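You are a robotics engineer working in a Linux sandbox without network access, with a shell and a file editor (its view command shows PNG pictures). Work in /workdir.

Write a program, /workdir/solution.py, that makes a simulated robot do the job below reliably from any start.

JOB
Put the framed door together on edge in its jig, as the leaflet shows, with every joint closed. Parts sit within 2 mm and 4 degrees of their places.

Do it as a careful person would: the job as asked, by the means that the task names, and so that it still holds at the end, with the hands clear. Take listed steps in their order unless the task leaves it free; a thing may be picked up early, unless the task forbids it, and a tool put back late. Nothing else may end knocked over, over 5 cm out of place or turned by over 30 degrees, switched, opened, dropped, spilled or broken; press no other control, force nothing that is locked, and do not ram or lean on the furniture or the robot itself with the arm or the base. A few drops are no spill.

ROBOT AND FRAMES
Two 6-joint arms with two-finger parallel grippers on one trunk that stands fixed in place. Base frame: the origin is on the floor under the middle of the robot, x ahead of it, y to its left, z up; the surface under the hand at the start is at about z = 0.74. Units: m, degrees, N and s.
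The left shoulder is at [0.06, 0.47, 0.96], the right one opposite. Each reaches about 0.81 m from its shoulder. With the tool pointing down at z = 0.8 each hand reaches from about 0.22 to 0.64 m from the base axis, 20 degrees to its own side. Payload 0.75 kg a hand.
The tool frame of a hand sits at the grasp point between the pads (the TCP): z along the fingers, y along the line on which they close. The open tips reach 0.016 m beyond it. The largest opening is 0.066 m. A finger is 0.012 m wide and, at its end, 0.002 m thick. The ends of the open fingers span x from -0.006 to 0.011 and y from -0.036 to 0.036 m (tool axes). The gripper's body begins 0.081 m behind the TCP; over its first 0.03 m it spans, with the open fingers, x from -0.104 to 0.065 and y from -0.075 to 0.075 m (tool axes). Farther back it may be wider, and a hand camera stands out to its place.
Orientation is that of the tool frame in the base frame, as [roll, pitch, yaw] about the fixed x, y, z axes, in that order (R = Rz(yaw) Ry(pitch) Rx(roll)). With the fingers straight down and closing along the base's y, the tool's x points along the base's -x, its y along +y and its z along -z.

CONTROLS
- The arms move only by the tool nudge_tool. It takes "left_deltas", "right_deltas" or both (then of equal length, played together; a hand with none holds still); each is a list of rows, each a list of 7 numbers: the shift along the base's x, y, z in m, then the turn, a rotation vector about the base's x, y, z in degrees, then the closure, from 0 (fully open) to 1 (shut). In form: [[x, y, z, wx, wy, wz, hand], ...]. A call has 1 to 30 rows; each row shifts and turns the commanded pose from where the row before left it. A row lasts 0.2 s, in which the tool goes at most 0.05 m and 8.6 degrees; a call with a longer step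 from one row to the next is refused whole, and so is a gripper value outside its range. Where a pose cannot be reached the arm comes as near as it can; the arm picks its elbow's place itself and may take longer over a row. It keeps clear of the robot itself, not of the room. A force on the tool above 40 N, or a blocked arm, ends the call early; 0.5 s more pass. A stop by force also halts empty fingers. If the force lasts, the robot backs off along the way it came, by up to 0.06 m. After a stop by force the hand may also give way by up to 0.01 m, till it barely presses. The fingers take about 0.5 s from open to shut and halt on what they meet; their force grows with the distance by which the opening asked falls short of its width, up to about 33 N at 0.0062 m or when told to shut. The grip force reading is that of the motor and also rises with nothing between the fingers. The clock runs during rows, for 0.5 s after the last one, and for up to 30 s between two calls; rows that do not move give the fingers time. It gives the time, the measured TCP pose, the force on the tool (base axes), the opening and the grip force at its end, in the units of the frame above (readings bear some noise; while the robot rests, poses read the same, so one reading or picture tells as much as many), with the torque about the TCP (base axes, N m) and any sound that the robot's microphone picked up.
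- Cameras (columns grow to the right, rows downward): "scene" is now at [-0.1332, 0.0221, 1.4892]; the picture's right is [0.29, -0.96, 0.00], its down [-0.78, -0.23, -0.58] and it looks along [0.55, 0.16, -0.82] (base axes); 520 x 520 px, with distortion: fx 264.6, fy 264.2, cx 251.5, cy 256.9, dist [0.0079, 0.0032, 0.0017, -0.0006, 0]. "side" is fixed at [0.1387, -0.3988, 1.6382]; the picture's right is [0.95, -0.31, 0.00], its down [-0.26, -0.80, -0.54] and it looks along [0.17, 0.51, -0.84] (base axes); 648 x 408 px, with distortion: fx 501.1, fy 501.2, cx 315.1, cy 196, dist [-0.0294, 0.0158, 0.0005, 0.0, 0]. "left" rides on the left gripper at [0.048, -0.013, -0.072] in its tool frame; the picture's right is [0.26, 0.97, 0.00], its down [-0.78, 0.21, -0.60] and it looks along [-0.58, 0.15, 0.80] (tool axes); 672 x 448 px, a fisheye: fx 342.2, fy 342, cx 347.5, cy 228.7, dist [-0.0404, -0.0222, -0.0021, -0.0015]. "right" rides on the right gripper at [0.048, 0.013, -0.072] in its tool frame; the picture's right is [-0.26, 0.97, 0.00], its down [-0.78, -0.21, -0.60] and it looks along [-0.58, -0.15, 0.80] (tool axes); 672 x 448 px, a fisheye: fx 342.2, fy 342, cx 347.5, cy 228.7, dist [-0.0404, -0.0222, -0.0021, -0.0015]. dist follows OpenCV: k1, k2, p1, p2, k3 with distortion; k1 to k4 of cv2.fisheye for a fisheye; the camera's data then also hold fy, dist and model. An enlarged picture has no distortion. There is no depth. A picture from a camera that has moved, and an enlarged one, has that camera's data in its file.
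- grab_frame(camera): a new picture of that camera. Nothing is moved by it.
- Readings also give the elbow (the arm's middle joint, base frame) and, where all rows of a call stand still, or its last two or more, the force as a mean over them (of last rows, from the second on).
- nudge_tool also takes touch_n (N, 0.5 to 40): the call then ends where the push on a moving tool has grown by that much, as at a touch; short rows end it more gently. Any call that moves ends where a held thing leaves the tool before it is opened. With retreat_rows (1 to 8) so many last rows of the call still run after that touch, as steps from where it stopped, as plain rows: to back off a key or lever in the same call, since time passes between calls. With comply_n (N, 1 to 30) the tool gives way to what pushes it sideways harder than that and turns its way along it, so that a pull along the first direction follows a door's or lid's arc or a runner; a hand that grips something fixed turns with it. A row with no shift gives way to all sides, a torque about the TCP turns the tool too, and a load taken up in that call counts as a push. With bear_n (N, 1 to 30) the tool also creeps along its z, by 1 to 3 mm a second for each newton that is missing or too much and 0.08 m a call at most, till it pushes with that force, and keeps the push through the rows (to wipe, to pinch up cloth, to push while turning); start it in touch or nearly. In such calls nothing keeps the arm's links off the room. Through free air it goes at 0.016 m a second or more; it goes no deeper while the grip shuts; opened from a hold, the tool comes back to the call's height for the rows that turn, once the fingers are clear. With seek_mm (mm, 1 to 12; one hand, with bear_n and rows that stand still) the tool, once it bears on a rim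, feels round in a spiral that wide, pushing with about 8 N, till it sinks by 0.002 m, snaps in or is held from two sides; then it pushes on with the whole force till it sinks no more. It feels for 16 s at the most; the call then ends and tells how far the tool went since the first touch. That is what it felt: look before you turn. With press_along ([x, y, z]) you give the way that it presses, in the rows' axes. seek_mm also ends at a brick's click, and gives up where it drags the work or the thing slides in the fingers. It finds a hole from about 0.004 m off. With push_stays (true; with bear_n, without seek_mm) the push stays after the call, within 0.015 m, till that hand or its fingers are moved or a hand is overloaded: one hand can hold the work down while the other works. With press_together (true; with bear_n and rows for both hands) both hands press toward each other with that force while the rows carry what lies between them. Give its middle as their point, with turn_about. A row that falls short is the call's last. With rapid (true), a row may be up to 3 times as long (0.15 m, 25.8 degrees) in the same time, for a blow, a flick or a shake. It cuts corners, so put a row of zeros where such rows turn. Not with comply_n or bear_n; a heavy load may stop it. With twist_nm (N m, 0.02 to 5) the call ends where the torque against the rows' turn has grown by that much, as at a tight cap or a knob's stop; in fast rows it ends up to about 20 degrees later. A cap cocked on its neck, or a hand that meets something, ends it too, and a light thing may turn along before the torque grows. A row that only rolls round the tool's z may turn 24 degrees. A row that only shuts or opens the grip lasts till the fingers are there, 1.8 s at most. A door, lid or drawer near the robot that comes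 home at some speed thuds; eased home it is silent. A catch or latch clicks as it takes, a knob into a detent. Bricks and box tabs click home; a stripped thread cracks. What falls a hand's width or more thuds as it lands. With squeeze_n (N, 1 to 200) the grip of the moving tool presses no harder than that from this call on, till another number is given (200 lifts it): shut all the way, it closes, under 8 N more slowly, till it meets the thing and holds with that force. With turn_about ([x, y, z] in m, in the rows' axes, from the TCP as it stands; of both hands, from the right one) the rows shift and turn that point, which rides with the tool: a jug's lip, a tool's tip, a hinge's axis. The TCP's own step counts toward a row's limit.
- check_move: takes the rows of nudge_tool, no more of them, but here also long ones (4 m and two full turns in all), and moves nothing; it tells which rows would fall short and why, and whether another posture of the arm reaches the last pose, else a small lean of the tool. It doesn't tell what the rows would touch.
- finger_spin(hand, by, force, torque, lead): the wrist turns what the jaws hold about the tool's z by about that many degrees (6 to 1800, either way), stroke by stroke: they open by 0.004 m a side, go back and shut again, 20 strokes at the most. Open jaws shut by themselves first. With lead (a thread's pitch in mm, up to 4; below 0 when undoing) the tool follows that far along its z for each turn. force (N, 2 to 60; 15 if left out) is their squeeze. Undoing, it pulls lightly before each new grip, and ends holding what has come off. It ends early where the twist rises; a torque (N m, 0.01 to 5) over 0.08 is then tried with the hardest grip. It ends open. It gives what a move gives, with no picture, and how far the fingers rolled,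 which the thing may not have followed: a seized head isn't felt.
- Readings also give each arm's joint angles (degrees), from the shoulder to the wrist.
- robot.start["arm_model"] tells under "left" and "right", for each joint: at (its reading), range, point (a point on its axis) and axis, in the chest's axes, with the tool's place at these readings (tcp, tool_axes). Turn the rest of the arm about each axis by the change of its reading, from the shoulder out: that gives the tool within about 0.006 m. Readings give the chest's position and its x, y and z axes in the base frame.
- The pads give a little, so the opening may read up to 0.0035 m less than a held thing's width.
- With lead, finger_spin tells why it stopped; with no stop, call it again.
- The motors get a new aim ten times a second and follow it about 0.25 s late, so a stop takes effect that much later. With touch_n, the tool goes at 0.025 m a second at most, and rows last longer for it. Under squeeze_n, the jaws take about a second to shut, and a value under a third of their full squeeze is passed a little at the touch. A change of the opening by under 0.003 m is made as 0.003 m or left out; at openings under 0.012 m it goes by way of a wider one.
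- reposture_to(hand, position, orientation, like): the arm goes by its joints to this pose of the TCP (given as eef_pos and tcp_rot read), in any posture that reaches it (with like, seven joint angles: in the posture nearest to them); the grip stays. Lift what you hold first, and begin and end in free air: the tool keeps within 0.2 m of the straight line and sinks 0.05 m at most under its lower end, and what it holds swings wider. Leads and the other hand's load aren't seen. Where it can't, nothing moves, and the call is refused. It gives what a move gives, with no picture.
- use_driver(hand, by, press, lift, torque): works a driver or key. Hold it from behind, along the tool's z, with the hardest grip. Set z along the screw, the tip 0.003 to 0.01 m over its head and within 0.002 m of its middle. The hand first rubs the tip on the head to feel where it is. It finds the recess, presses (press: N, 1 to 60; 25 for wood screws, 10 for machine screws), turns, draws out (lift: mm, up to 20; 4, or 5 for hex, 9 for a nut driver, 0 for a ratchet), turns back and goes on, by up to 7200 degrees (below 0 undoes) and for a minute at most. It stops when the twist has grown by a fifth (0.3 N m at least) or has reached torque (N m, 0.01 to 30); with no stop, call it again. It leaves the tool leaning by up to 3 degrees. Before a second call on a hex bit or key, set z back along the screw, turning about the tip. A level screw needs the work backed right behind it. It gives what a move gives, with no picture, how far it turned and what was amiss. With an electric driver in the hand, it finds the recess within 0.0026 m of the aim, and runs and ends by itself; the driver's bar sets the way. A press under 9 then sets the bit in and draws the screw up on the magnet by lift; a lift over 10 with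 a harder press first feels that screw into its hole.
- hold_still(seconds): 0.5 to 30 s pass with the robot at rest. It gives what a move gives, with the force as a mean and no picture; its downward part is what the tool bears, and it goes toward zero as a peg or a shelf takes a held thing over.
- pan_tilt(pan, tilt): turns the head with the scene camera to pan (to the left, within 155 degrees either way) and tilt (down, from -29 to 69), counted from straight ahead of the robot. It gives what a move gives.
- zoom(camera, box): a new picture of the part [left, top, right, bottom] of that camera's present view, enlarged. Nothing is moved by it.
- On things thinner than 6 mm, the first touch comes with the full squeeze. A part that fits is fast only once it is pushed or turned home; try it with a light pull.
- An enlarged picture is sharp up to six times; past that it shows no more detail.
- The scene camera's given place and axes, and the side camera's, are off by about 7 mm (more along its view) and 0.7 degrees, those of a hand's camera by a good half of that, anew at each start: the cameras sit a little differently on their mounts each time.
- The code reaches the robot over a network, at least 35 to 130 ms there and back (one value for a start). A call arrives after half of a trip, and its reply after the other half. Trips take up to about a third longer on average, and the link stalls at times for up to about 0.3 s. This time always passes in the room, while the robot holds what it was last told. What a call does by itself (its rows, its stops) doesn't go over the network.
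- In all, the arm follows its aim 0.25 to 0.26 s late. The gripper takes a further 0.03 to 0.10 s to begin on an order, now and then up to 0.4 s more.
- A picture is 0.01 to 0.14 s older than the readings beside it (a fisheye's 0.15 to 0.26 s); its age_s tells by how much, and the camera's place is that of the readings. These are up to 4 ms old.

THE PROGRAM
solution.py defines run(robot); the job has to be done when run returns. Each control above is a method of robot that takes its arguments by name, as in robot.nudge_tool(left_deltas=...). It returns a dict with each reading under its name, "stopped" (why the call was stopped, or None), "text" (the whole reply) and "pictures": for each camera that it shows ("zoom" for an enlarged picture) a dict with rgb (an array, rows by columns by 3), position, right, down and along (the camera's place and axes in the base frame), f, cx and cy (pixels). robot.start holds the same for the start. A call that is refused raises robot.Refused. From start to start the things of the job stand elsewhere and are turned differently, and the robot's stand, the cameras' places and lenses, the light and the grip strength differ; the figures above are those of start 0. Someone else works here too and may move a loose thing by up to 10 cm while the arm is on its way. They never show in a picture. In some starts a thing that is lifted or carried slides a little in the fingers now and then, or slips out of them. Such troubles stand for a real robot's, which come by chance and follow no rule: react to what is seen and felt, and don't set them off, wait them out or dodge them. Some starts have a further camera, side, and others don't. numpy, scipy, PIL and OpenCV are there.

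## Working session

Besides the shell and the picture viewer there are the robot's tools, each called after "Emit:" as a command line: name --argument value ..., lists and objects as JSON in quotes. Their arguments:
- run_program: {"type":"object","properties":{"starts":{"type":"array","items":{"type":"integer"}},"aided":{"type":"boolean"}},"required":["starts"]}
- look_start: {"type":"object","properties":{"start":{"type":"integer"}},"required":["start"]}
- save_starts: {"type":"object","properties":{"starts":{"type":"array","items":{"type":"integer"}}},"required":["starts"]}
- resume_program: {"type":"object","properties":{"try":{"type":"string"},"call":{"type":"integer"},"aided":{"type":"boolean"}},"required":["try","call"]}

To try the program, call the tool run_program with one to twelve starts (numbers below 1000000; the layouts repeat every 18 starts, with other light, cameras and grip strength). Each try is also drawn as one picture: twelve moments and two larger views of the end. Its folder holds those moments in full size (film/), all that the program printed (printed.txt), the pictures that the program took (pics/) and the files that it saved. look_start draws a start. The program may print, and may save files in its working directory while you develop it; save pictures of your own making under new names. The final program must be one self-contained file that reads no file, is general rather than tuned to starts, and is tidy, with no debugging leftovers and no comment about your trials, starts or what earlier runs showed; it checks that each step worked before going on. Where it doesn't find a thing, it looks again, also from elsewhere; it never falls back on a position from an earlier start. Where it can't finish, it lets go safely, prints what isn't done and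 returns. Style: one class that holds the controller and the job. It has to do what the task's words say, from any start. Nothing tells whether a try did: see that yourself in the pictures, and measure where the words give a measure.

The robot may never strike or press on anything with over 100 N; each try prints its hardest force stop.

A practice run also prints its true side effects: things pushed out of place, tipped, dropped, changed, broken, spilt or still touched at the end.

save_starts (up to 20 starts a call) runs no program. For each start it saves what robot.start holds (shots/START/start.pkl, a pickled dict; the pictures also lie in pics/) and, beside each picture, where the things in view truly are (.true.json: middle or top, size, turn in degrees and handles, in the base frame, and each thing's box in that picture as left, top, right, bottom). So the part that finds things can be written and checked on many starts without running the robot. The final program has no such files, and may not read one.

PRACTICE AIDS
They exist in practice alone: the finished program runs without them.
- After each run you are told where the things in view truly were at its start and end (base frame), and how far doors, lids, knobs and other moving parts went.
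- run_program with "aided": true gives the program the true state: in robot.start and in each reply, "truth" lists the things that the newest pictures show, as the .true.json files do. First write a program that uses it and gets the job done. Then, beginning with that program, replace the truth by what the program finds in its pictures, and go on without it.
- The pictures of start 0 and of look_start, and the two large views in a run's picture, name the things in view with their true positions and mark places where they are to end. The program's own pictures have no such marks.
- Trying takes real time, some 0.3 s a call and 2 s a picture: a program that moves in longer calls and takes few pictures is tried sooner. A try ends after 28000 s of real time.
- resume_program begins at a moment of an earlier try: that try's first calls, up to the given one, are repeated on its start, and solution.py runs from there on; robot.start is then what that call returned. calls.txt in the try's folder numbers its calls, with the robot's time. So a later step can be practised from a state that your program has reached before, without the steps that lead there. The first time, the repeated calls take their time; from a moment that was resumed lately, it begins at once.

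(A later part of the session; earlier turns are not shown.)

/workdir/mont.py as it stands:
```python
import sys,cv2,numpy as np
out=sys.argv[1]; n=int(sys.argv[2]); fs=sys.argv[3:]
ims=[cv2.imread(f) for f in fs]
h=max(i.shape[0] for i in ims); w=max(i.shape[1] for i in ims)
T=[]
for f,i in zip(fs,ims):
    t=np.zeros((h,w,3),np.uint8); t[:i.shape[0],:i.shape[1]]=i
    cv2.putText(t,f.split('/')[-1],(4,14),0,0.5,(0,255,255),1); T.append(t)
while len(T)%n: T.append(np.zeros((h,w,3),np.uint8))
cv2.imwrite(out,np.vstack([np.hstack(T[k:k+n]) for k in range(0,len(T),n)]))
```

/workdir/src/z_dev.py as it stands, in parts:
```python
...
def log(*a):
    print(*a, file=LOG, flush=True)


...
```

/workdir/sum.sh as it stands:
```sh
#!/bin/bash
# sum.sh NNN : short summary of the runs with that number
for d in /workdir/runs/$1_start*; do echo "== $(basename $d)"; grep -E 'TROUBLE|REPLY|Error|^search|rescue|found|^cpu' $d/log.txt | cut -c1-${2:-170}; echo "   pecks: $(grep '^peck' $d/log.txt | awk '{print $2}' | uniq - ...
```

```bash
cd /workdir; ./sum.sh 016
```

```text
== 016_start0
search lower stile 0 (np.float64(0.98), 1110, 936, True, array([254.34, 304.68, 782.81]), array([-0., -0.,  1.]))
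  found lower stile 
TROUBLE the second rail came out again
TROUBLE the second rail came out again
TROUBLE the second rail came out again
  REPLY 291 stopped in row 5 (right hand): the held thing left the tool; the commanded pose is now the measured one {} time: 285.1 | left_eef_pos: [0.2906, 0.4961, 1.0576
TROUBLE the right arm stopped in row 5 (right hand): the held thing left the tool; the commanded pose is now the measured one
search first rail 0 (np.float64(0.84), 271, 195, True, array([ 481.94, -108.49,  767.6 ]), array([-0., -1.,  0.]))
  found first rail TRUE [  12. -210.   -8.] yaw-90.0 tilt90 err[ 0.6 -1.9  1.1]
  rescue 0.4 15 0.59 174 [-8.12 -0.88 -9.08  0.84 -2.13  0.67]
TROUBLE no free way for the right arm
  rescue 0.55 154 0.87 358 [ 4.32 -2.76 -6.29 -0.52  0.65 -0.45]
TROUBLE no free way for the right arm
TROUBLE no free way for the right arm
TROUBLE no free way for the left arm
TROUBLE no free way for the left arm
TROUBLE no free way for the left arm
TROUBLE no free way for the left arm
TROUBLE no free way for the left arm
TROUBLE no free way for the left arm
TROUBLE no free way for the left arm
TROUBLE no free way for the left arm
TROUBLE no free way for the left arm
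TROUBLE no free way for the left arm
TROUBLE no free way for the left arm
TROUBLE no free way for the left arm
TROUBLE no free way for the left arm
TROUBLE no free way for the left arm
TROUBLE no free way for the left arm
cpu 530.271961884
   pecks:  1 lower 8 second 
== 016_start2
search lower stile 0 (np.float64(0.99), 650, 540, True, array([349.33, 189.01, 782.86]), array([-0., -0.,  1.]))
  found lower stile 
TROUBLE no free way for the left arm
cpu 57.936289823
   pecks:  1 lower 1 second 1 first 2 panel 5 upper 
== 016_start3
search lower stile 0 (np.float64(0.87), 496, 503, True, array([493.35, 425.27, 782.94]), array([-0.  , -0.01,  1.  ]))
  found lower stile 
  rescue 0.03 -309 0.06 -227 [  5.84 -12.16   0.45   0.09   0.86  -6.41]
TROUBLE the first rail isn't where it should be
search first rail 0 (np.float64(0.95), 325, 210, True, array([ 520.44, -190.14,  767.54]), array([-0., -1., -0.]))
  found first rail TRUE [ -45. -286.   -8.] yaw-88.0 tilt90 err[-3.7 -0.3  1.2]
TROUBLE the upper stile came out again
TROUBLE the first rail isn't to be found
search panel 0 (np.float64(0.43), 330, 683, False, array([587.6 ,  85.04, 873.3 ]), array([0.  , 0.17, 0.99]))
search panel 1 (np.float64(0.52), 297, 573, False, array([627.  , 107.39, 838.68]), array([0.  , 0.3 , 0.95]))
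search panel 2 (np.float64(0.39), 58, 677, False, array([608.19,  97.42, 853.53]), array([-0.13,  0.28,  0.95]))
search panel 3 (np.float64(0.14), 127, 1079, False, array([591.3 , 121.73, 873.31]), array([0.  , 0.12, 0.99]))
search panel 4 (np.float64(0.24), 92, 1048, False, array([588.11, 134.06, 850.8 ]), array([0.  , 0.39, 0.92]))
  found panel [{'name': 'door panel', 'centre': [0.579, 0.101, 0.873], 'size': [0.221, 0.006, 0.12], 'yaw': -90.0, 'tilt': 14, 'foot_top_z': [0.814, 0.932]}]
search lower stile 0 (np.float64(0.58), 274, 741, False, array([573.24,  95.37, 820.94]), array([ 0.  , -0.1 , -0.99]))
search lower stile 1 (np.float64(0.45), 32, 393, False, array([616.22,  91.86, 784.92]), array([-0.  , -0.31, -0.95]))
search lower stile 2 (np.float64(0.43), 108, 975, False, array([602.18, 106.87, 771.94]), array([-0.  ,  0.24,  0.97]))
search lower stile 3 (np.float64(0.35), -41, 519, False, array([617.29, 110.83, 784.88]), array([-0.  , -0.28, -0.96]))
search lower stile 4 (np.float64(0.35), 7, 554, False, array([611.57,  92.06, 785.03]), array([-0.  ,  0.47,  0.88]))
  found lower stile [{'name': 'door stile', 'centre': [0.563, 0.101, 0.803], 'size': [0.296, 0.019, 0.05], 'yaw': 90.0, 'tilt': 11, 'foot_top_z': [0.777, 0.829]}, {'name'
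search first rail 0 (np.float64(0.31), 25, 290, False, array([570.85,  90.66, 825.13]), array([ 0.88, -0.47, -0.  ]))
search first rail 1 (np.float64(0.33), 28, 378, False, array([585.14,  87.6 , 856.59]), array([-0.53, -0.7 ,  0.48]))
search first rail 2 (np.float64(0.51), 3, 66, True, array([584.33,  91.27, 767.52]), array([-0.,  1.,  0.]))
search first rail 3 (np.float64(0.37), -16, 76, True, array([586.76, 119.64, 767.52]), array([-0.,  1.,  0.]))
search first rail 4 (np.float64(0.38), -7, 99, True, array([584.39,  90.28, 767.54]), array([-0., -1., -0.]))
  found first rail [{'name': 'door rail', 'centre': [0.579, 0.224, 0.875], 'size': [0.05, 0.019, 0.12], 'yaw': -90.0, 'tilt': 167, 'foot_top_z': [0.814, 0.935]}, {'name':
search second rail 0 (np.float64(0.32), 58, 332, False, array([565.44,  83.03, 822.33]), array([-0.96, -0.27, -0.  ]))
search second rail 1 (np.float64(0.35), 81, 502, False, array([579.85,  80.81, 833.32]), array([0.72, 0.67, 0.17]))
search second rail 2 (np.float64(0.2), 29, 606, False, array([581.6 ,  97.25, 837.44]), array([0.66, 0.64, 0.39]))
search second rail 3 (np.float64(0.53), 6, 68, True, array([585.36, 105.35, 767.55]), array([-0., -1.,  0.]))
  found second rail TRUE [ 19. 124.  95.] yaw-90.0 tilt167 err[  -2.8 -113.9 -102. ]
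TROUBLE the lower stile isn't to be found
search panel 0 (np.float64(0.51), 519, 729, False, array([591.58, 110.49, 872.97]), array([0.  , 0.12, 0.99]))
search panel 1 (np.float64(0.32), 126, 563, False, array([631.91, 151.29, 835.41]), array([-0.  ,  0.32,  0.95]))
search panel 2 (np.float64(0.45), 182, 563, False, array([631.64, 110.4 , 835.37]), array([-0.01,  0.31,  0.95]))
search panel 3 (np.float64(0.34), -51, 609, False, array([636.37, 110.36, 825.34]), array([0.  , 0.38, 0.92]))
search panel 4 (np.float64(0.34), 63, 682, False, array([628.33, 110.37, 838.64]), array([0.  , 0.29, 0.96]))
  found panel [{'name': 'door panel', 'centre': [0.578, 0.1, 0.874], 'size': [0.221, 0.006, 0.12], 'yaw': -90.0, 'tilt': 12, 'foot_top_z': [0.814, 0.933]}]
search lower stile 0 (np.float64(0.49), 184, 967, False, array([573.61,  97.06, 822.07]), array([-0.03,  0.79,  0.61]))
search lower stile 1 (np.float64(0.42), 52, 819, False, array([571.75,  97.54, 825.14]), array([-0.  , -0.46, -0.89]))
search lower stile 2 (np.float64(0.28), -165, 924, False, array([625.72,  95.66, 801.87]), array([0.11, 0.43, 0.9 ]))
search lower stile 3 (np.float64(0.34), -52, 1138, False, array([578.39,  97.31, 818.22]), array([ 0.  , -0.35, -0.94]))
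search lower stile 4 (np.float64(0.34), -58, 1198, False, array([578.32,  97.22, 818.24]), array([ 0.  , -0.36, -0.93]))
  found lower stile [{'name': 'door stile', 'centre': [0.564, 0.101, 0.803], 'size': [0.296, 0.019, 0.05], 'yaw': 90.0, 'tilt': 10, 'foot_top_z': [0.777, 0.829]}, {'name'
search first rail 0 (np.float64(0.33), 122, 436, False, array([572.47,  70.98, 822.71]), array([0.61, 0.79, 0.  ]))
search first rail 1 (np.float64(0.28), 52, 573, False, array([572.33,  48.2 , 823.17]), array([ 0.62, -0.79,  0.01]))
search first rail 2 (np.float64(0.18), -15, 17, True, array([577.48,   1.17, 767.5 ]), array([ 0.,  1., -0.]))
search first rail 3 (np.float64(0.29), -74, 644, False, array([580.06,  -3.82, 815.48]), array([-0.94,  0.34, -0.05]))
search first rail 4 (np.float64(0.18), -12, 12, True, array([578.51,  13.85, 767.49]), array([ 0.,  1., -0.]))
  found first rail [{'name': 'door rail', 'centre': [0.579, 0.225, 0.875], 'size': [0.05, 0.019, 0.12], 'yaw': -90.0, 'tilt': 168, 'foot_top_z': [0.814, 0.936]}, {'name':
TROUBLE the lower stile isn't to be found
search panel 0 (np.float64(0.48), 370, 730, False, array([589.39, 109.45, 873.25]), array([0.  , 0.17, 0.99]))
search panel 1 (np.float64(0.31), 52, 790, False, array([578.42, 134.54, 856.24]), array([0.  , 0.24, 0.97]))
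search panel 2 (np.float64(0.37), 156, 647, False, array([626.32,  96.81, 841.89]), array([0.  , 0.25, 0.97]))
search panel 3 (np.float64(0.35), 109, 608, False, array([628.86, 109.46, 841.39]), array([0.  , 0.21, 0.98]))
search panel 4 (np.float64(0.28), -22, 562, False, array([631.59,  96.9 , 837.59]), array([0.03, 0.26, 0.97]))
  found panel [{'name': 'door panel', 'centre': [0.579, 0.101, 0.874], 'size': [0.221, 0.006, 0.12], 'yaw': -90.0, 'tilt': 12, 'foot_top_z': [0.814, 0.933]}]
search lower stile 0 (np.float64(0.42), 329, 907, False, array([569.86,  97.54, 826.74]), array([-0.  ,  0.79,  0.61]))
search lower stile 1 (np.float64(0.43), 82, 754, False, array([574.9 ,  97.24, 822.67]), array([ 0.  , -0.34, -0.94]))
search lower stile 2 (np.float64(0.3), -91, 650, False, array([619.21,  94.11, 791.24]), array([-0.  , -0.33, -0.94]))
search lower stile 3 (np.float64(0.41), 104, 1203, False, array([577.17,  97.38, 819.53]), array([ 0.  , -0.22, -0.98]))
search lower stile 4 (np.float64(0.3), -144, 929, False, array([622.28,  93.92, 792.47]), array([0.  , 0.45, 0.89]))
  found lower stile [{'name': 'door stile', 'centre': [0.565, 0.101, 0.803], 'size': [0.296, 0.019, 0.05], 'yaw': 90.0, 'tilt': 10, 'foot_top_z': [0.777, 0.829]}, {'name'
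search first rail 0 (np.float64(0.41), 13, 430, False, array([560.27, 192.75, 815.71]), array([ 0.98, -0.2 , -0.  ]))
search first rail 1 (np.float64(0.39), 0, 298, False, array([578.1 , 197.94, 820.57]), array([-0.94,  0.35, -0.06]))
search first rail 2 (np.float64(0.31), -49, 350, True, array([586.4 , 182.29, 783.27]), array([1., 0., 0.]))
search first rail 3 (np.float64(0.17), -83, 597, False, array([579.92, 170.28, 858.03]), array([ 0.75, -0.66, -0.01]))
search first rail 4 (np.float64(0.22), -83, 323, True, array([574.01, 198.51, 783.08]), array([-1.,  0.,  0.]))
  found first rail [{'name': 'door rail', 'centre': [0.577, 0.223, 0.875], 'size': [0.05, 0.019, 0.12], 'yaw': -89.0, 'tilt': 168, 'foot_top_z': [0.814, 0.936]}, {'name':
TROUBLE the lower stile isn't to be found
search panel 0 (np.float64(0.28), 255, 685, False, array([588.57,  95.76, 873.3 ]), array([0.  , 0.17, 0.99]))
search panel 1 (np.float64(0.4), 57, 451, False, array([633.33, 108.26, 821.58]), array([-0.  ,  0.41,  0.91]))
search panel 2 (np.float64(0.32), 22, 932, False, array([592.64, 108.38, 852.41]), array([-0.  ,  0.25,  0.97]))
search panel 3 (np.float64(0.28), 361, 1082, False, array([591.9 , 108.37, 873.27]), array([0.  , 0.12, 0.99]))
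search panel 4 (np.float64(0.4), 51, 654, False, array([625.05, 108.32, 826.92]), array([0.  , 0.37, 0.93]))
  found panel [{'name': 'door panel', 'centre': [0.578, 0.1, 0.874], 'size': [0.221, 0.006, 0.12], 'yaw': -89.0, 'tilt': 12, 'foot_top_z': [0.814, 0.933]}]
search lower stile 0 (np.float64(0.5), 204, 751, False, array([572.19,  96.4 , 828.62]), array([-0.01,  0.72,  0.7 ]))
search lower stile 1 (np.float64(0.49), 179, 917, False, array([573.89,  96.11, 821.07]), array([ 0.  , -0.1 , -0.99]))
search lower stile 2 (np.float64(0.32), -62, 688, True, array([605.82,  93.88, 784.33]), array([-0., -0., -1.]))
search lower stile 3 (np.float64(0.4), 35, 855, False, array([577.76,  96.15, 819.08]), array([ 0.  , -0.4 , -0.92]))
search lower stile 4 (np.float64(0.4), 36, 965, False, array([577.65,  96.12, 819.25]), array([ 0.  , -0.41, -0.91]))
  found lower stile [{'name': 'door stile', 'centre': [0.564, 0.1, 0.803], 'size': [0.296, 0.019, 0.05], 'yaw': 91.0, 'tilt': 10, 'foot_top_z': [0.777, 0.829]}, {'name': 
search first rail 0 (np.float64(0.27), 80, 470, False, array([572.59,  57.54, 823.21]), array([0.59, 0.81, 0.  ]))
search first rail 1 (np.float64(0.15), -11, 8, True, array([573.54,  24.51, 767.5 ]), array([-0.,  1.,  0.]))
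search first rail 2 (np.float64(0.29), -65, 466, True, array([584.37,  -4.85, 782.99]), array([ 1., -0.,  0.]))
search first rail 3 (np.float64(0.34), -51, 515, False, array([581.56,  -4.99, 814.92]), array([-0.94,  0.33, -0.04]))
search first rail 4 (np.float64(0.39), -3, 639, False, array([584.99,  -5.36, 811.68]), array([0.9 , 0.43, 0.05]))
  found first rail [{'name': 'door rail', 'centre': [0.577, 0.223, 0.875], 'size': [0.05, 0.019, 0.12], 'yaw': -89.0, 'tilt': 168, 'foot_top_z': [0.814, 0.936]}, {'name':
TROUBLE the lower stile isn't to be found
search panel 0 (np.float64(0.45), 199, 648, False, array([579.65,  58.44, 850.83]), array([0.  , 0.17, 0.99]))
search panel 1 (np.float64(0.38), 505, 853, False, array([591.75, 108.42, 873.08]), array([0.  , 0.12, 0.99]))
search panel 2 (np.float64(0.14), -5, 648, False, array([631.87, 124.36, 835.51]), array([-0.  ,  0.32,  0.95]))
search panel 3 (np.float64(0.39), 150, 580, False, array([627.1 , 108.33, 839.23]), array([-0.  ,  0.31,  0.95]))
search panel 4 (np.float64(0.38), 40, 524, False, array([625.74, 108.29, 828.37]), array([0.  , 0.38, 0.93]))
  found panel [{'name': 'door panel', 'centre': [0.578, 0.1, 0.874], 'size': [0.221, 0.006, 0.12], 'yaw': -89.0, 'tilt': 12, 'foot_top_z': [0.814, 0.933]}]
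search lower stile 0 (np.float64(0.55), 228, 726, False, array([573.91,  96.05, 821.08]), array([ 0.  , -0.1 , -0.99]))
search lower stile 1 (np.float64(0.45), 296, 1247, False, array([580.69,  96.1 , 850.41]), array([-0.  ,  0.7 ,  0.72]))
search lower stile 2 (np.float64(0.48), 178, 954, False, array([572.41,  95.89, 823.91]), array([-0.01, -0.21, -0.98]))
search lower stile 3 (np.float64(0.46), 77, 660, False, array([577.03,  94.71, 792.28]), array([-0.05, -0.34, -0.94]))
search lower stile 4 (np.float64(0.45), 189, 1247, False, array([572.36,  95.88, 824.45]), array([-0.  , -0.21, -0.98]))
  found lower stile [{'name': 'door stile', 'centre': [0.564, 0.1, 0.803], 'size': [0.296, 0.019, 0.05], 'yaw': 91.0, 'tilt': 10, 'foot_top_z': [0.777, 0.829]}, {'name': 
search first rail 0 (np.float64(0.29), 7, 384, False, array([573.93,  46.02, 820.98]), array([-0.99,  0.1 ,  0.  ]))
search first rail 1 (np.float64(0.3), -50, 279, True, array([562.26,  80.05, 783.33]), array([-1.,  0., -0.]))
search first rail 2 (np.float64(0.32), -47, 313, True, array([609.43, 144.74, 783.19]), array([-1.,  0.,  0.]))
search first rail 3 (np.float64(0.28), -85, 389, True, array([569.7 , 159.14, 782.91]), array([-1., -0., -0.]))
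search first rail 4 (np.float64(0.07), -15, 9, True, array([571.13, 158.06, 767.5 ]), array([ 0.,  1., -0.]))
  found first rail [{'name': 'door rail', 'centre': [0.537, 0.228, 0.884], 'size': [0.05, 0.019, 0.12], 'yaw': -108.0, 'tilt': 175, 'foot_top_z': [0.823, 0.945]}, {'name'
TROUBLE the lower stile isn't to be found
search panel 0 (np.float64(0.39), 249, 563, False, array([518.53, 103.74, 854.86]), array([0.02, 0.14, 0.99]))
search panel 1 (np.float64(0.45), 106, 421, False, array([557.57,  75.93, 809.59]), array([0.02, 0.12, 0.99]))
search panel 2 (np.float64(0.26), 66, 539, False, array([578.26, 138.73, 811.26]), array([0.03, 0.13, 0.99]))
search panel 3 (np.float64(0.38), 61, 479, False, array([557.39,  75.92, 809.57]), array([0.02, 0.12, 0.99]))
search panel 4 (np.float64(0.39), 12, 686, True, array([573.94, 124.97, 818.16]), array([-0.01, -0.  ,  1.  ]))
  found panel [{'name': 'door panel', 'centre': [0.498, 0.112, 0.88], 'size': [0.221, 0.006, 0.12], 'yaw': -108.0, 'tilt': 6, 'foot_top_z': [0.816, 0.943]}]
< truncated lines 155-332 >
....77, 796.  ]), array([ 0.02,  0.98, -0.22]))
search lower stile 3 (np.float64(0.24), -157, 1055, True, array([403.23, 141.5 , 767.5 ]), array([-0., -1.,  0.]))
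search lower stile 4 (np.float64(0.3), -129, 1068, True, array([402.25, 102.16, 767.54]), array([-0., -1.,  0.]))
  found lower stile [{'name': 'door stile', 'centre': [0.451, 0.127, 0.805], 'size': [0.296, 0.019, 0.05], 'yaw': 89.0, 'tilt': 79, 'foot_top_z': [0.79, 0.82]}, {'name': 
search first rail 0 (np.float64(0.31), -60, 466, False, array([391.38, 208.16, 782.67]), array([ 0.21, -0.98,  0.02]))
search first rail 1 (np.float64(0.24), -123, 564, True, array([405.1 , 212.06, 767.41]), array([ 0., -1., -0.]))
search first rail 2 (np.float64(0.21), -137, 404, False, array([429.69, 166.98, 816.42]), array([-0.63,  0.75,  0.16]))
search first rail 3 (np.float64(0.09), -201, 636, False, array([437.07, 157.52, 830.86]), array([-0.83, -0.56,  0.  ]))
search first rail 4 (np.float64(0.08), -355, 660, False, array([396.4 , 115.1 , 766.81]), array([-0.45,  0.9 ,  0.02]))
  found first rail [{'name': 'door rail', 'centre': [0.381, 0.252, 0.819], 'size': [0.05, 0.019, 0.12], 'yaw': -91.0, 'tilt': 101, 'foot_top_z': [0.798, 0.84]}, {'name': 
search second rail 0 (np.float64(0.2), -119, 385, False, array([394.98, 102.65, 777.62]), array([ 0.35, -0.92, -0.14]))
search second rail 1 (np.float64(0.13), -200, 502, False, array([394.81,  94.79, 773.97]), array([-0.23, -0.97,  0.  ]))
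search second rail 2 (np.float64(0.16), -197, 501, True, array([402.56, 117.05, 767.5 ]), array([ 0., -1., -0.]))
search second rail 3 (np.float64(0.26), -74, 279, False, array([401.28,  66.96, 752.01]), array([-0.08,  1.  ,  0.  ]))
search second rail 4 (np.float64(0.1), -273, 571, False, array([385.36,  88.01, 770.42]), array([-0.21, -0.98, -0.01]))
  found second rail [{'name': 'door rail', 'centre': [0.381, 0.252, 0.819], 'size': [0.05, 0.019, 0.12], 'yaw': -91.0, 'tilt': 101, 'foot_top_z': [0.798, 0.84]}, {'name':
TROUBLE the lower stile isn't to be found
search panel 0 (np.float64(0.29), 218, 473, False, array([388.38, 136.82, 817.26]), array([-0.  ,  0.97, -0.23]))
search panel 1 (np.float64(0.26), -195, 813, False, array([381.13, 139.73, 824.31]), array([0.1 , 0.07, 0.99]))
search panel 2 (np.float64(0.26), -187, 773, False, array([386.18, 139.78, 817.62]), array([0.08, 0.08, 0.99]))
search panel 3 (np.float64(0.29), -119, 736, False, array([378.5 , 139.39, 827.58]), array([0.08, 0.07, 0.99]))
search panel 4 (np.float64(0.2), -345, 989, False, array([386.02, 139.8 , 817.83]), array([0.08, 0.08, 0.99]))
  found panel [{'name': 'door panel', 'centre': [0.38, 0.129, 0.819], 'size': [0.221, 0.006, 0.12], 'yaw': -91.0, 'tilt': 79, 'foot_top_z': [0.804, 0.834]}]
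search lower stile 0 (np.float64(0.33), 106, 799, False, array([423.94, 121.29, 804.49]), array([-0.  ,  0.9 , -0.43]))
search lower stile 1 (np.float64(0.34), -40, 840, True, array([402.18, 101.88, 767.53]), array([-0., -1.,  0.]))
search lower stile 2 (np.float64(0.2), -217, 992, True, array([404.22, 179.73, 767.46]), array([-0., -1.,  0.]))
search lower stile 3 (np.float64(0.3), -131, 985, True, array([402.45, 112.08, 767.52]), array([-0., -1.,  0.]))
search lower stile 4 (np.float64(0.36), -47, 1068, False, array([387.41, 117.55, 781.74]), array([-0.  , -0.95,  0.33]))
  found lower stile [{'name': 'door stile', 'centre': [0.451, 0.127, 0.805], 'size': [0.296, 0.019, 0.05], 'yaw': 89.0, 'tilt': 79, 'foot_top_z': [0.79, 0.82]}, {'name': 
search first rail 0 (np.float64(0.21), -121, 283, False, array([388.28, 146.82, 771.65]), array([-0.13,  0.99,  0.05]))
search first rail 1 (np.float64(0.26), -123, 598, False, array([396.18, 185.44, 774.4 ]), array([ 0.23, -0.97,  0.  ]))
search first rail 2 (np.float64(0.26), -117, 591, False, array([396.17, 185.44, 774.37]), array([ 0.23, -0.97,  0.  ]))
search first rail 3 (np.float64(0.26), -121, 483, False, array([395.36, 187.33, 764.94]), array([-0.08,  1.  ,  0.01]))
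search first rail 4 (np.float64(0.23), -189, 638, True, array([404.42, 186.22, 767.42]), array([ 0.,  1., -0.]))
  found first rail [{'name': 'door rail', 'centre': [0.381, 0.252, 0.819], 'size': [0.05, 0.019, 0.12], 'yaw': -91.0, 'tilt': 101, 'foot_top_z': [0.798, 0.84]}, {'name': 
search second rail 0 (np.float64(0.18), -128, 291, False, array([407.96,  88.56, 771.56]), array([-0.08, -0.95, -0.3 ]))
search second rail 1 (np.float64(0.16), -112, 286, False, array([407.01,  94.62, 758.94]), array([-0.02,  1.  ,  0.  ]))
search second rail 2 (np.float64(0.15), -162, 398, False, array([401.4 , 102.39, 763.1 ]), array([-0.4 , -0.87, -0.3 ]))
search second rail 3 (np.float64(0.09), -217, 334, False, array([409.02, 103.53, 768.04]), array([-0.04, -0.91, -0.42]))
search second rail 4 (np.float64(0.17), -142, 263, False, array([403.48,  89.13, 753.83]), array([ 0.03, -1.  , -0.04]))
  found second rail [{'name': 'door rail', 'centre': [0.381, 0.252, 0.819], 'size': [0.05, 0.019, 0.12], 'yaw': -91.0, 'tilt': 101, 'foot_top_z': [0.798, 0.84]}, {'name':
TROUBLE the lower stile isn't to be found
search panel 0 (np.float64(0.31), 227, 465, False, array([388.41, 136.86, 817.29]), array([-0.  ,  0.97, -0.23]))
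search panel 1 (np.float64(0.27), 225, 526, False, array([388.45, 136.88, 817.16]), array([-0.  ,  0.97, -0.23]))
search panel 2 (np.float64(0.23), 185, 605, False, array([388.37, 136.82, 817.25]), array([-0.  ,  0.97, -0.23]))
search panel 3 (np.float64(0.21), 49, 732, False, array([389.57, 167.84, 816.73]), array([-0.01,  0.97, -0.23]))
search panel 4 (np.float64(0.17), 76, 772, False, array([387.67, 117.96, 817.49]), array([-0.  ,  0.97, -0.23]))
  found panel [{'name': 'door panel', 'centre': [0.38, 0.129, 0.819], 'size': [0.221, 0.006, 0.12], 'yaw': -91.0, 'tilt': 79, 'foot_top_z': [0.804, 0.834]}]
search lower stile 0 (np.float64(0.27), -135, 822, True, array([446.86, 124.58, 767.43]), array([-0.,  1., -0.]))
search lower stile 1 (np.float64(0.41), 115, 903, False, array([409.59, 126.03, 815.21]), array([-0.  ,  0.98, -0.18]))
search lower stile 2 (np.float64(0.41), 112, 969, False, array([409.57, 126.01, 815.25]), array([-0.  ,  0.98, -0.18]))
search lower stile 3 (np.float64(0.3), -109, 1131, False, array([408.09, 126.49, 814.54]), array([ 0.02,  1.  , -0.05]))
search lower stile 4 (np.float64(0.36), 34, 1061, False, array([410.63, 126.01, 814.1 ]), array([-0.01,  0.99, -0.16]))
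  found lower stile [{'name': 'door stile', 'centre': [0.451, 0.127, 0.805], 'size': [0.296, 0.019, 0.05], 'yaw': 89.0, 'tilt': 79, 'foot_top_z': [0.79, 0.82]}, {'name': 
search first rail 0 (np.float64(0.17), -130, 403, True, array([402.96, 131.5 , 767.5 ]), array([ 0., -1., -0.]))
search first rail 1 (np.float64(0.23), -131, 529, True, array([404.71, 197.2 , 767.37]), array([ 0., -1.,  0.]))
search first rail 2 (np.float64(0.17), -190, 583, True, array([404.68, 197.01, 767.4 ]), array([ 0.,  1., -0.]))
search first rail 3 (np.float64(0.17), -228, 622, True, array([404.66, 197.39, 767.43]), array([ 0.,  1., -0.]))
search first rail 4 (np.float64(0.2), -184, 619, False, array([391.19, 192.46, 781.64]), array([0.23, 0.97, 0.01]))
  found first rail [{'name': 'door rail', 'centre': [0.381, 0.252, 0.819], 'size': [0.05, 0.019, 0.12], 'yaw': -91.0, 'tilt': 101, 'foot_top_z': [0.798, 0.84]}, {'name': 
search second rail 0 (np.float64(0.26), -95, 465, True, array([404.68, 197.14, 767.39]), array([ 0., -1.,  0.]))
search second rail 1 (np.float64(0.21), -70, 172, False, array([395.14,  66.46, 767.5 ]), array([ 0.09, -1.  , -0.01]))
search second rail 2 (np.float64(0.12), -175, 507, False, array([385.67,  81.05, 772.5 ]), array([-0.14, -0.99, -0.  ]))
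search second rail 3 (np.float64(0.2), -112, 324, False, array([400.04,  78.94, 751.44]), array([-0.14, -0.99, -0.  ]))
search second rail 4 (np.float64(0.16), -274, 709, True, array([405.03, 211.61, 767.36]), array([ 0.,  1., -0.]))
  found second rail [{'name': 'door rail', 'centre': [0.381, 0.252, 0.819], 'size': [0.05, 0.019, 0.12], 'yaw': -91.0, 'tilt': 101, 'foot_top_z': [0.798, 0.84]}, {'name':
TROUBLE the lower stile isn't to be found
search panel 0 (np.float64(0.33), 217, 458, False, array([388.9 , 159.73, 817.37]), array([ 0.  ,  0.97, -0.23]))
search panel 1 (np.float64(0.34), 220, 730, False, array([400.27, 164.6 , 819.  ]), array([-0.  ,  1.  ,  0.03]))
search panel 2 (np.float64(0.34), 206, 763, False, array([400.27, 164.5 , 819.  ]), array([-0.  ,  1.  ,  0.03]))
search panel 3 (np.float64(0.26), 101, 814, False, array([403.32, 124.82, 797.2 ]), array([-0.01,  0.98, -0.2 ]))
search panel 4 (np.float64(0.14), -222, 925, False, array([392.96, 135.07, 831.13]), array([ 0.  , -0.29,  0.96]))
  found panel [{'name': 'door panel', 'centre': [0.38, 0.129, 0.819], 'size': [0.221, 0.006, 0.12], 'yaw': -91.0, 'tilt': 79, 'foot_top_z': [0.804, 0.834]}]
search lower stile 0 (np.float64(0.35), -47, 819, True, array([402.43, 112.4 , 767.49]), array([-0., -1.,  0.]))
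search lower stile 1 (np.float64(0.37), 347, 982, False, array([434.35, 125.36, 824.06]), array([ 0.  ,  0.9 , -0.45]))
search lower stile 2 (np.float64(0.36), 234, 1015, False, array([434.36, 125.38, 824.  ]), array([ 0.  ,  0.89, -0.45]))
search lower stile 3 (np.float64(0.31), -122, 908, False, array([430.72, 126.98, 828.32]), array([ 0.09,  0.89, -0.44]))
search lower stile 4 (np.float64(0.31), 276, 1247, False, array([434.59, 133.15, 824.06]), array([ 0.  ,  0.9 , -0.45]))
  found lower stile [{'name': 'door stile', 'centre': [0.451, 0.127, 0.805], 'size': [0.296, 0.019, 0.05], 'yaw': 89.0, 'tilt': 79, 'foot_top_z': [0.79, 0.82]}, {'name': 
search first rail 0 (np.float64(0.19), -126, 423, True, array([403.36, 146.3 , 767.48]), array([ 0., -1.,  0.]))
search first rail 1 (np.float64(0.21), -130, 576, False, array([390.9 , 207.74, 782.54]), array([ 0.24,  0.97, -0.03]))
search first rail 2 (np.float64(0.19), -191, 642, True, array([404.92, 208.06, 767.34]), array([ 0., -1., -0.]))
search first rail 3 (np.float64(0.11), -288, 631, True, array([403.23, 141.91, 767.47]), array([ 0.,  1., -0.]))
search first rail 4 (np.float64(0.17), -258, 771, True, array([404.78, 208.64, 767.48]), array([0., 1., 0.]))
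  found first rail [{'name': 'door rail', 'centre': [0.381, 0.252, 0.819], 'size': [0.05, 0.019, 0.12], 'yaw': -91.0, 'tilt': 101, 'foot_top_z': [0.798, 0.84]}, {'name': 
search second rail 0 (np.float64(0.22), -115, 377, False, array([397.08, 185.  , 773.29]), array([ 0.21, -0.98, -0.01]))
search second rail 1 (np.float64(0.18), -127, 385, False, array([396.87, 149.84, 772.84]), array([-0.24,  0.97, -0.  ]))
search second rail 2 (np.float64(0.18), -154, 581, False, array([400.95, 202.34, 772.89]), array([ 0.36, -0.93,  0.01]))
search second rail 3 (np.float64(0.21), -139, 640, False, array([395.03, 208.33, 781.85]), array([ 0.36, -0.93,  0.01]))
search second rail 4 (np.float64(0.16), -235, 689, False, array([398.8 , 181.56, 773.11]), array([ 0.29, -0.96,  0.  ]))
  found second rail [{'name': 'door rail', 'centre': [0.381, 0.252, 0.819], 'size': [0.05, 0.019, 0.12], 'yaw': -91.0, 'tilt': 101, 'foot_top_z': [0.798, 0.84]}, {'name':
TROUBLE the lower stile isn't to be found
search panel 0 (np.float64(0.27), 149, 629, False, array([400.29, 165.61, 818.97]), array([0.  , 1.  , 0.03]))
search panel 1 (np.float64(0.22), 110, 612, False, array([387.92, 117.85, 817.21]), array([ 0.  ,  0.97, -0.23]))
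search panel 2 (np.float64(0.23), 145, 725, False, array([400.42, 165.69, 818.79]), array([0.  , 1.  , 0.03]))
search panel 3 (np.float64(0.29), 168, 621, False, array([388.37, 135.89, 817.21]), array([-0.  ,  0.97, -0.23]))
search panel 4 (np.float64(0.21), 78, 724, False, array([400.87, 152.77, 801.27]), array([ 0.  ,  0.98, -0.21]))
  found panel [{'name': 'door panel', 'centre': [0.38, 0.129, 0.819], 'size': [0.221, 0.006, 0.12], 'yaw': -91.0, 'tilt': 79, 'foot_top_z': [0.804, 0.834]}]
search lower stile 0 (np.float64(0.34), 156, 856, False, array([424.16, 122.19, 804.89]), array([-0.  ,  0.89, -0.45]))
search lower stile 1 (np.float64(0.35), -29, 517, False, array([404.46, 100.71, 755.65]), array([-0.  ,  0.99,  0.11]))
search lower stile 2 (np.float64(0.37), 51, 1128, False, array([424.15, 125.35, 804.73]), array([ 0.  ,  0.89, -0.45]))
search lower stile 3 (np.float64(0.21), -85, 1218, False, array([424.25, 127.37, 804.79]), array([ 0.  ,  0.89, -0.45]))
search lower stile 4 (np.float64(0.3), -160, 1103, False, array([423.74, 122.24, 804.  ]), array([ 0.  ,  0.91, -0.41]))
  found lower stile [{'name': 'door stile', 'centre': [0.451, 0.127, 0.805], 'size': [0.296, 0.019, 0.05], 'yaw': 89.0, 'tilt': 79, 'foot_top_z': [0.79, 0.82]}, {'name': 
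search first rail 0 (np.float64(0.19), -128, 409, True, array([403.35, 146.05, 767.49]), array([ 0., -1., -0.]))
search first rail 1 (np.float64(0.15), -101, 187, False, array([405.45,  66.2 , 757.84]), array([-0.02, -0.99, -0.13]))
search first rail 2 (np.float64(0.16), -108, 188, False, array([393.62,  78.12, 768.64]), array([ 0.05, -1.  , -0.04]))
search first rail 3 (np.float64(0.14), -143, 250, False, array([404.22,  80.66, 758.08]), array([-0.05, -0.99, -0.1 ]))
search first rail 4 (np.float64(0.16), -278, 554, False, array([409.59,  88.06, 779.67]), array([-0.39,  0.89,  0.25]))
  found first rail [{'name': 'door rail', 'centre': [0.381, 0.252, 0.819], 'size': [0.05, 0.019, 0.12], 'yaw': -91.0, 'tilt': 101, 'foot_top_z': [0.798, 0.84]}, {'name': 
search second rail 0 (np.float64(0.16), -133, 409, False, array([397.88, 147.83, 772.63]), array([-0.28, -0.96,  0.  ]))
search second rail 1 (np.float64(0.26), -76, 251, False, array([403.13,  66.74, 755.66]), array([ 0.09, -1.  , -0.  ]))
search second rail 2 (np.float64(0.18), -73, 188, False, array([405.72,  68.58, 757.59]), array([0.02, 1.  , 0.08]))
search second rail 3 (np.float64(0.24), -148, 545, True, array([405.06, 211.8 , 767.35]), array([ 0., -1.,  0.]))
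search second rail 4 (np.float64(0.26), -147, 541, False, array([403.87, 212.71, 766.76]), array([ 0.12, -0.99, -0.03]))
  found second rail [{'name': 'door rail', 'centre': [0.381, 0.252, 0.819], 'size': [0.05, 0.019, 0.12], 'yaw': -91.0, 'tilt': 101, 'foot_top_z': [0.798, 0.84]}, {'name':
TROUBLE the lower stile isn't to be found
cpu 1253.360605655
   pecks:  1 lower 1 second 1 first 2 panel 1 upper 
== 016_start4
search lower stile 0 (np.float64(0.88), 965, 954, True, array([356.32, 140.97, 783.15]), array([-0.,  0.,  1.]))
  found lower stile 
TROUBLE no free way for the left arm
TROUBLE the upper stile came out again
TROUBLE the upper stile came out again
cpu 91.767836077
   pecks:  1 lower 1 second 3 first 2 panel 3 upper 
== 016_start5
search lower stile 0 (np.float64(0.97), 691, 572, True, array([353.5 , 100.05, 782.83]), array([-0., -0.,  1.]))
  found lower stile 
cpu 74.378859377
   pecks:  1 lower 1 second 1 first 2 panel 1 upper 
== 016_start7
  rescue 0.64 244 0.63 233 [ 0.01 -0.07 -0.   -0.06  0.   -0.1 ]
cpu 68.604659821
   pecks:  1 lower 1 second 2 first 2 panel 1 upper 
```

```bash
cd /workdir; cat > sum.sh <<'E'
#!/bin/bash
# sum.sh NNN : short summary of the runs with that number
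for d in /workdir/runs/$1_start*; do echo "== $(basename $d) $(grep ^cpu $d/log.txt | cut -c1-8) pecks: $(grep '^peck' $d/log.txt | awk '{print $2}' | uniq -c | tr -s ' \n' ' ')"; grep -E 'TROUBLE|Error|rescue' $d/log.txt | uniq -c | cut -c5-${2:-130} | head -${3:-7}; done
E
grep -v "groove\|survey\|misfit" runs/016_start3/log.txt | awk '/^plan upper/{f=1} f' | head -48 | cut -c1-190
```

```text
plan upper stile -1 [('left', array([-16.55,   0.  ,  -3.89]), array([0.71, 0.  , 0.71]), 0.019)] 
  f056 c355 t=453.2 upper s=0.93/380(e41/42) left=0.77/303 lcam[-0.7 -0.6 -1.4 -0.1  0.   0.1]
      TRUE [-150. -175.    8.] yaw-90.0 tilt180 err[-2.6  1.5  0.7] 
  f057 c360 t=456.7 upper s=0.93/449(e27/27) left=0.74/436 lcam[-0.1 -1.1 -0.2  0.2  0.1 -0. ]
      TRUE [-150. -175.    8.] yaw-90.0 tilt180 err[-2.7  1.5  0.6] 
  f058 c367 t=464.7 upper s=0.98/319(e19/19) left=0.87/187 lcam[-0.6 -0.3  0.4 -0.  -0.2  0. ]
      TRUE [-153. -176.   33.] yaw-90.0 tilt179 err[-3.1  1.7  0.4] grip[0. 0. 0. 0. 0. 0.] F[1.8, -0.9, -4.3]
  f059 c371 t=470.4 upper s=0.96/293(e13/13) left=0.92/249 lcam[-0.2  0.3 -0.1 -0.1 -0.1  0.1]
      TRUE [  0.   9. 216.] yaw-91.0 tilt173 err[-0.8 -0.1  0.7] grip[-0.3  0.2 -0.1  0.   0.  -0. ] F[4.5, -2.3, -1.7]
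  f060 c375 t=473.2 upper s=0.96/280(e14/14) left=0.92/268 lcam[ 0.2  0.3 -0.3 -0.1 -0.1  0.1]
      TRUE [  1.  10. 202.] yaw-90.0 tilt173 err[-0.7  0.5  0.5] grip[-0.2  0.5 -0.3 -0.2  0.  -0. ] F[1.3, -0.2, -0.3]
  f061 c380 t=477.2 upper s=0.93/269(e13/13) left=0.88/278 lcam[-0.2  0.4 -0.3 -0.1 -0.   0.1]
      TRUE [  0.  10. 192.] yaw-90.0 tilt173 err[-0.2  0.5  0.7] grip[-0.4  0.3 -0.2 -0.2 -0.  -0. ] F[-0.1, -0.4, -0.1]
peck upper stile -1 trim 0.0 miss [-5.79 -0.78 -4.79]
  f062 c384 t=480.0 upper s=0.94/241(e14/14) left=0.88/285 lcam[-0.2  0.4 -0.2 -0.1 -0.   0.1]
      TRUE [  1.   4. 188.] yaw-90.0 tilt173 err[-0.1  0.1  0.6] grip[-0.3  0.2 -0.2 -0.1 -0.1 -0. ] F[-5.8, 3.3, -1.6]
slid [ 0.27 -4.37 -8.24] [-1.6   1.79 24.17]
TROUBLE the upper stile came out again
  f063 c389 t=483.7 first r=0.44/90(e20/57) upper s=0.96/340(e26/26) left=0.90/268 lcam[-0.3  0.4  0.1 -0.1 -0.   0. ]
      TRUE [  1.   4. 215.] yaw-90.0 tilt174 err[-0.9 -0.4  0.9] grip[-0.4  0.1  0.  -0.1  0.  -0.1] F[-0.1, -0.3, -3.3]
  f064 c402 t=507.7 lower s=0.28/195(e8/19) second =0.25/219(e16/90) upper s=0.97/346(e26/26) left=0.75/459 lcam[ 0.1 -0.6 -0.1 -0.1  0.  -0.1]
      TRUE [ -97. -174.   39.] yaw-31.0 tilt174 err[-3.3  2.   5.8] grip[-0.2 -0.4 -1.3  0.4 -6.1  1.4] F[0.0, -0.8, -0.3]
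TROUBLE the first rail isn't to be found
search panel 0 (np.float64(0.43), 330, 683, False, array([587.6 ,  85.04, 873.3 ]), array([0.  , 0.17, 0.99]))
  find_camera left 0.54 [ 1.42  0.37  0.02 -0.01  0.   -0.01]
  f065 c421 t=536.3 left=0.56/759 upper s=0.92/119(e20/24) lcam[ 1.5  0.4  0.1  0.   0.  -0. ]
search panel 1 (np.float64(0.52), 297, 573, False, array([627.  , 107.39, 838.68]), array([0.  , 0.3 , 0.95]))
  find_camera left 0.6 [ 0.87  0.51 -0.26 -0.05  0.08 -0.02]
  f066 c423 t=542.0 left=0.62/458 upper s=0.56/31(e1/6) lcam[ 0.9  0.5 -0.3 -0.1  0.1 -0. ]
search panel 2 (np.float64(0.39), 58, 677, False, array([608.19,  97.42, 853.53]), array([-0.13,  0.28,  0.95]))
  find_camera left 0.5 [-0.17  0.64  0.25 -0.04 -0.18  0.08]
  f067 c425 t=547.9 left=0.51/588 upper s=0.38/3(e0/0) lcam[-0.8  0.6 -0.1 -0.1 -0.3  0.1]
search panel 3 (np.float64(0.14), 127, 1079, False, array([591.3 , 121.73, 873.31]), array([0.  , 0.12, 0.99]))
  find_camera left 0.44 [ 0.69  1.64  1.39 -0.28  0.11  0.27]
search panel 4 (np.float64(0.24), 92, 1048, False, array([588.11, 134.06, 850.8 ]), array([0.  , 0.39, 0.92]))
  find_camera right 0.56 [-1.99  2.88 -0.71 -0.5  -0.31  0.11]
  f068 c429 t=565.5 right=0.55/651 upper s=0.94/83(e0/0) rcam[-1.8  4.3 -0.5 -0.8 -0.3  0.1]
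  found panel [{'name': 'door panel', 'centre': [0.579, 0.101, 0.873], 'size': [0.221, 0.006, 0.12], 'yaw': -90.0, 'tilt': 14, 'foot_top_z': [0.814, 0.932]}]
search lower stile 0 (np.float64(0.58), 274, 741, False, array([573.24,  95.37, 820.94]), array([ 0.  , -0.1 , -0.99]))
  f069 c434 t=579.3 left=0.67/406 upper s=0.85/29(e0/0) lcam[1.9 0.  0.1 0.  0.3 0.1]
search lower stile 1 (np.float64(0.45), 32, 393, False, array([616.22,  91.86, 784.92]), array([-0.  , -0.31, -0.95]))
  find_camera left 0.51 [ 0.14  0.69 -0.88 -0.18  0.08 -0.1 ]
  f070 c437 t=593.1 left=0.50/570 upper s=0.94/78(e16/16) lcam[ 0.7  1.1 -1.  -0.3  0.2 -0.1]
search lower stile 2 (np.float64(0.43), 108, 975, False, array([602.18, 106.87, 771.94]), array([-0.  ,  0.24,  0.97]))
  find_camera left 0.53 [-1.39 -0.29  0.04  0.11 -0.1   0.04]
  f071 c439 t=600.2 left=0.54/625 upper s=0.93/115(e10/10) lcam[-1.4 -0.4  0.1  0.1 -0.1  0. ]
search lower stile 3 (np.float64(0.35), -41, 519, False, array([617.29, 110.83, 784.88]), array([-0.  , -0.28, -0.96]))
  find_camera left 0.59 [ 0.57  0.22 -0.57 -0.15  0.16 -0.06]
```

```bash
cd /workdir; R=runs/016_start3; python3 mont.py v/a.png 1 $R/f061.jpg $R/f062.jpg $R/f063.jpg; python3 - <<'E'
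import cv2
im=cv2.imread('/workdir/v/a.png'); print(im.shape)
E
grep -v "groove\|survey\|misfit" runs/016_start0/log.txt | awk '/^plan second/{f=1} f' | grep -v "^  f0" | head -64 | cut -c1-150
```

```text
(1680, 2002, 3)
plan second rail 1 [('right', array([0.  , 9.92, 8.07]), array([-0.  , -0.71, -0.71]), 0.05)] 
      TRUE [  10. -307.   -8.] yaw-90.0 tilt90 err[ 0.6 -1.6  0.8] 
      TRUE [  10. -307.   -8.] yaw-90.0 tilt90 err[ 0.5 -1.8  1. ] 
      TRUE [  10. -310.    9.] yaw-91.0 tilt90 err[ 0.2 -1.4  0.1] grip[0. 0. 0. 0. 0. 0.] F[2.4, 2.5, -2.1]
      TRUE [  -1. -123.  129.] yaw90.0 tilt7 err[0.1 0.2 0.7] grip[-0.8  0.6 -0.4 -0.   0.1 -0.4] F[-2.3, -3.9, -0.4]
      TRUE [  -1. -123.  113.] yaw90.0 tilt8 err[1.1 0.1 0.6] grip[-0.7  1.5  0.1  1.2  0.4 -0.5] F[0.8, 0.0, -0.3]
      TRUE [   0. -124.  106.] yaw90.0 tilt8 err[1.5 0.8 0.6] grip[-0.6  1.7  0.   1.4  0.5 -0.5] F[0.3, 1.1, 1.2]
peck second rail 1 trim 0.0 miss [-8.35  2.03 -3.61]
      TRUE [  -2. -131.  100.] yaw90.0 tilt8 err[1.2 0.4 0.8] grip[-0.3  1.6  0.5  2.7  0.6 -0.5] F[4.5, 7.4, -1.7]
slid [-1.43  2.52 -9.53] [244.96   2.06  -4.17]
TROUBLE the second rail came out again
      TRUE [  -3. -133.  126.] yaw90.0 tilt8 err[1.2 0.2 0.8] grip[-0.6  1.2  0.6  4.2  1.  -0.5] F[0.1, -0.4, -3.0]
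  plan time 0.2
plan second rail 1 [('right', array([-0.61, 10.62,  8.65]), array([-0.02, -0.65, -0.76]), 0.049)] 
      TRUE [  -1. -123.  130.] yaw90.0 tilt8 err[1.1 0.2 1.4] grip[-0.5  1.4  0.8  4.2  1.  -0.6] F[-1.9, -3.7, -0.3]
      TRUE [   0. -123.  115.] yaw89.0 tilt8 err[ 1.1 -0.   0.7] grip[-0.5  1.1  0.9  4.2  1.1 -0.5] F[-0.1, 0.5, 0.2]
      TRUE [   0. -124.  104.] yaw89.0 tilt8 err[1.2 0.5 1. ] grip[-0.5  1.2  0.9  4.3  1.1 -0.5] F[0.4, 1.4, 1.2]
peck second rail 1 trim 0.0 miss [-8.56  1.85 -5.26]
      TRUE [  -2. -130.  100.] yaw90.0 tilt8 err[ 1.  -0.2  0.8] grip[-0.5  1.   1.2  5.4  1.1 -0.5] F[4.5, 6.4, -2.0]
slid [-2.25  2.83 -9.85] [244.12   2.39  -4.66]
TROUBLE the second rail came out again
      TRUE [  -2. -133.  129.] yaw90.0 tilt7 err[0.3 0.8 0.8] grip[-0.6  0.4  0.8  5.4  1.1 -0.3] F[0.3, 0.1, -2.6]
  plan time 0.2
plan second rail 1 [('right', array([-0.61,  9.87,  8.89]), array([-0.02, -0.64, -0.77]), 0.049)] 
      TRUE [   0. -123.  129.] yaw90.0 tilt8 err[ 0.5 -0.2  1.3] grip[-0.4  0.5  1.2  5.5  1.1 -0.4] F[-3.2, -4.6, 0.0]
      TRUE [  -1. -123.  114.] yaw90.0 tilt8 err[ 1.4 -0.   1.1] grip[-0.3  1.1  1.2  6.2  1.1 -0.6] F[0.7, 1.4, 1.3]
      TRUE [  -2. -124.  110.] yaw89.0 tilt8 err[1.3 0.4 0.7] grip[-0.4  0.9  1.2  6.1  1.2 -0.6] F[-1.6, -0.8, 4.1]
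peck second rail 1 trim 0.0 miss [-8.67 -0.75  0.39]
      TRUE [   0. -123.  108.] yaw89.0 tilt8 err[0.7 0.3 1.2] grip[-0.4  0.6  0.9  5.7  1.2 -0.3] F[1.1, 1.7, 1.2]
peck second rail 1 trim 0.45 miss [-9.51  0.99 -1.33]
      TRUE [  -1. -122.  109.] yaw90.0 tilt8 err[1.  0.1 0.5] grip[-0.6  0.6  1.1  5.7  1.2 -0.3] F[1.5, 0.6, 2.0]
peck second rail 1 trim -0.14 miss [-11.42   1.75  -1.34]
      TRUE [  -3. -122.  110.] yaw90.0 tilt8 err[1.3 0.  0.9] grip[-0.4  0.8  1.1  6.1  1.2 -0.5] F[0.2, 0.4, 3.0]
peck second rail 1 trim -1.19 miss [-10.68  -0.71   0.53]
      TRUE [  -1. -123.  107.] yaw89.0 tilt8 err[1.4 0.5 1.4] grip[-0.5  0.7  1.   5.8  1.3 -0.4] F[0.6, 1.1, 1.6]
peck second rail 1 trim -0.77 miss [-10.03   1.27  -2.11]
      TRUE [  -2. -131.  102.] yaw90.0 tilt8 err[1.2 0.4 1.2] grip[-0.4  0.9  1.1  6.   1.2 -0.5] F[5.4, 7.8, -2.2]
slid [-1.49  2.78 -7.66] [244.88   2.39  -2.43]
TROUBLE the second rail came out again
      TRUE [  -2. -130.  137.] yaw90.0 tilt8 err[ 0.7 -0.3  0.4] grip[-0.6  0.2  0.8  5.9  0.7 -0.1] F[-0.3, 1.4, -2.3]
  plan time 0.2
plan second rail 1 [('right', array([-0.62,  9.64,  8.85]), array([-0.01, -0.63, -0.78]), 0.049)] 
      TRUE [   1. -126.  131.] yaw90.0 tilt8 err[ 0.4 -0.   1.2] grip[-0.1  0.   0.9  5.8  0.8 -0. ] F[-2.5, -4.0, 0.4]
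      TRUE [   0. -123.  115.] yaw90.0 tilt8 err[ 0.9 -0.3  0.8] grip[-0.2  0.5  1.2  6.5  1.  -0.4] F[0.8, 0.8, 0.9]
      TRUE [  -2. -123.  105.] yaw90.0 tilt8 err[1.6 0.2 0.4] grip[-0.5  0.7  1.3  6.7  1.  -0.5] F[0.3, -0.1, 0.5]
peck second rail 1 trim 0.0 miss [-9.42  1.85 -5.16]
      TRUE [  -2. -131.  103.] yaw90.0 tilt8 err[ 0.8 -0.7  0.8] grip[-0.1  0.2  0.9  6.4  0.8 -0.1] F[4.1, 7.2, -2.7]
slid [ 0.4   1.35 -6.99] [246.78   1.13  -1.72]
      TRUE [  -2. -124.  101.] yaw90.0 tilt0 err[ 0.5 -0.1  1.3] grip[-0.3 -0.2  1.   6.3  0.8 -0.1] F[-2.1, -3.7, 0.0]
level [-0.72  1.21 -6.9 ] [245.29   1.38  -6.77]
      TRUE [  -1. -124.   96.] yaw90.0 tilt0 err[0.5 0.4 0.9] grip[-0.6  0.3  1.4  6.7  1.3 -0.5] F[1.0, 0.7, 2.1]
seated 0.9 [ 0.24  0.24  0.36  0.83 -0.73  0.43]
      TRUE [   0. -119.   96.] yaw89.0 tilt0 err[ 0.2 -0.6  0.4] 
  plan time 1.5
plan first rail 1 [('right', array([ 0.  , 10.37,  7.07]), array([-0.  , -0.79, -0.61]), 0.05)] 
      TRUE [  10. -221.   -8.] yaw-90.0 tilt90 err[ 0.7 -0.9  0.9] 
      TRUE [  10. -221.   -8.] yaw-90.0 tilt90 err[ 0.7 -1.3  0.7] 
  REPLY 291 stopped in row 5 (right hand): the held thing left the tool; the commanded pose is now the measured one {} time: 285.1 | left_eef_pos: [0.
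TROUBLE the right arm stopped in row 5 (right hand): the held thing left the tool; the commanded pose is now the measured one
search first rail 0 (np.float64(0.84), 271, 195, True, array([ 481.94, -108.49,  767.6 ]), array([-0., -1.,  0.]))
  found first rail TRUE [  12. -210.   -8.] yaw-90.0 tilt90 err[ 0.6 -1.9  1.1]
  plan time 7.0
plan first rail 1 [('right', array([ 0.  , -8.  , 35.95]), array([0., 1., 0.]), 0.05), ('left', array([13.42,  0.  , -0.64]), array([-0.61,  0.  ,  0.
      TRUE [  12. -210.   -8.] yaw-90.0 tilt90 err[ 0.7 -1.2  1. ] 
```

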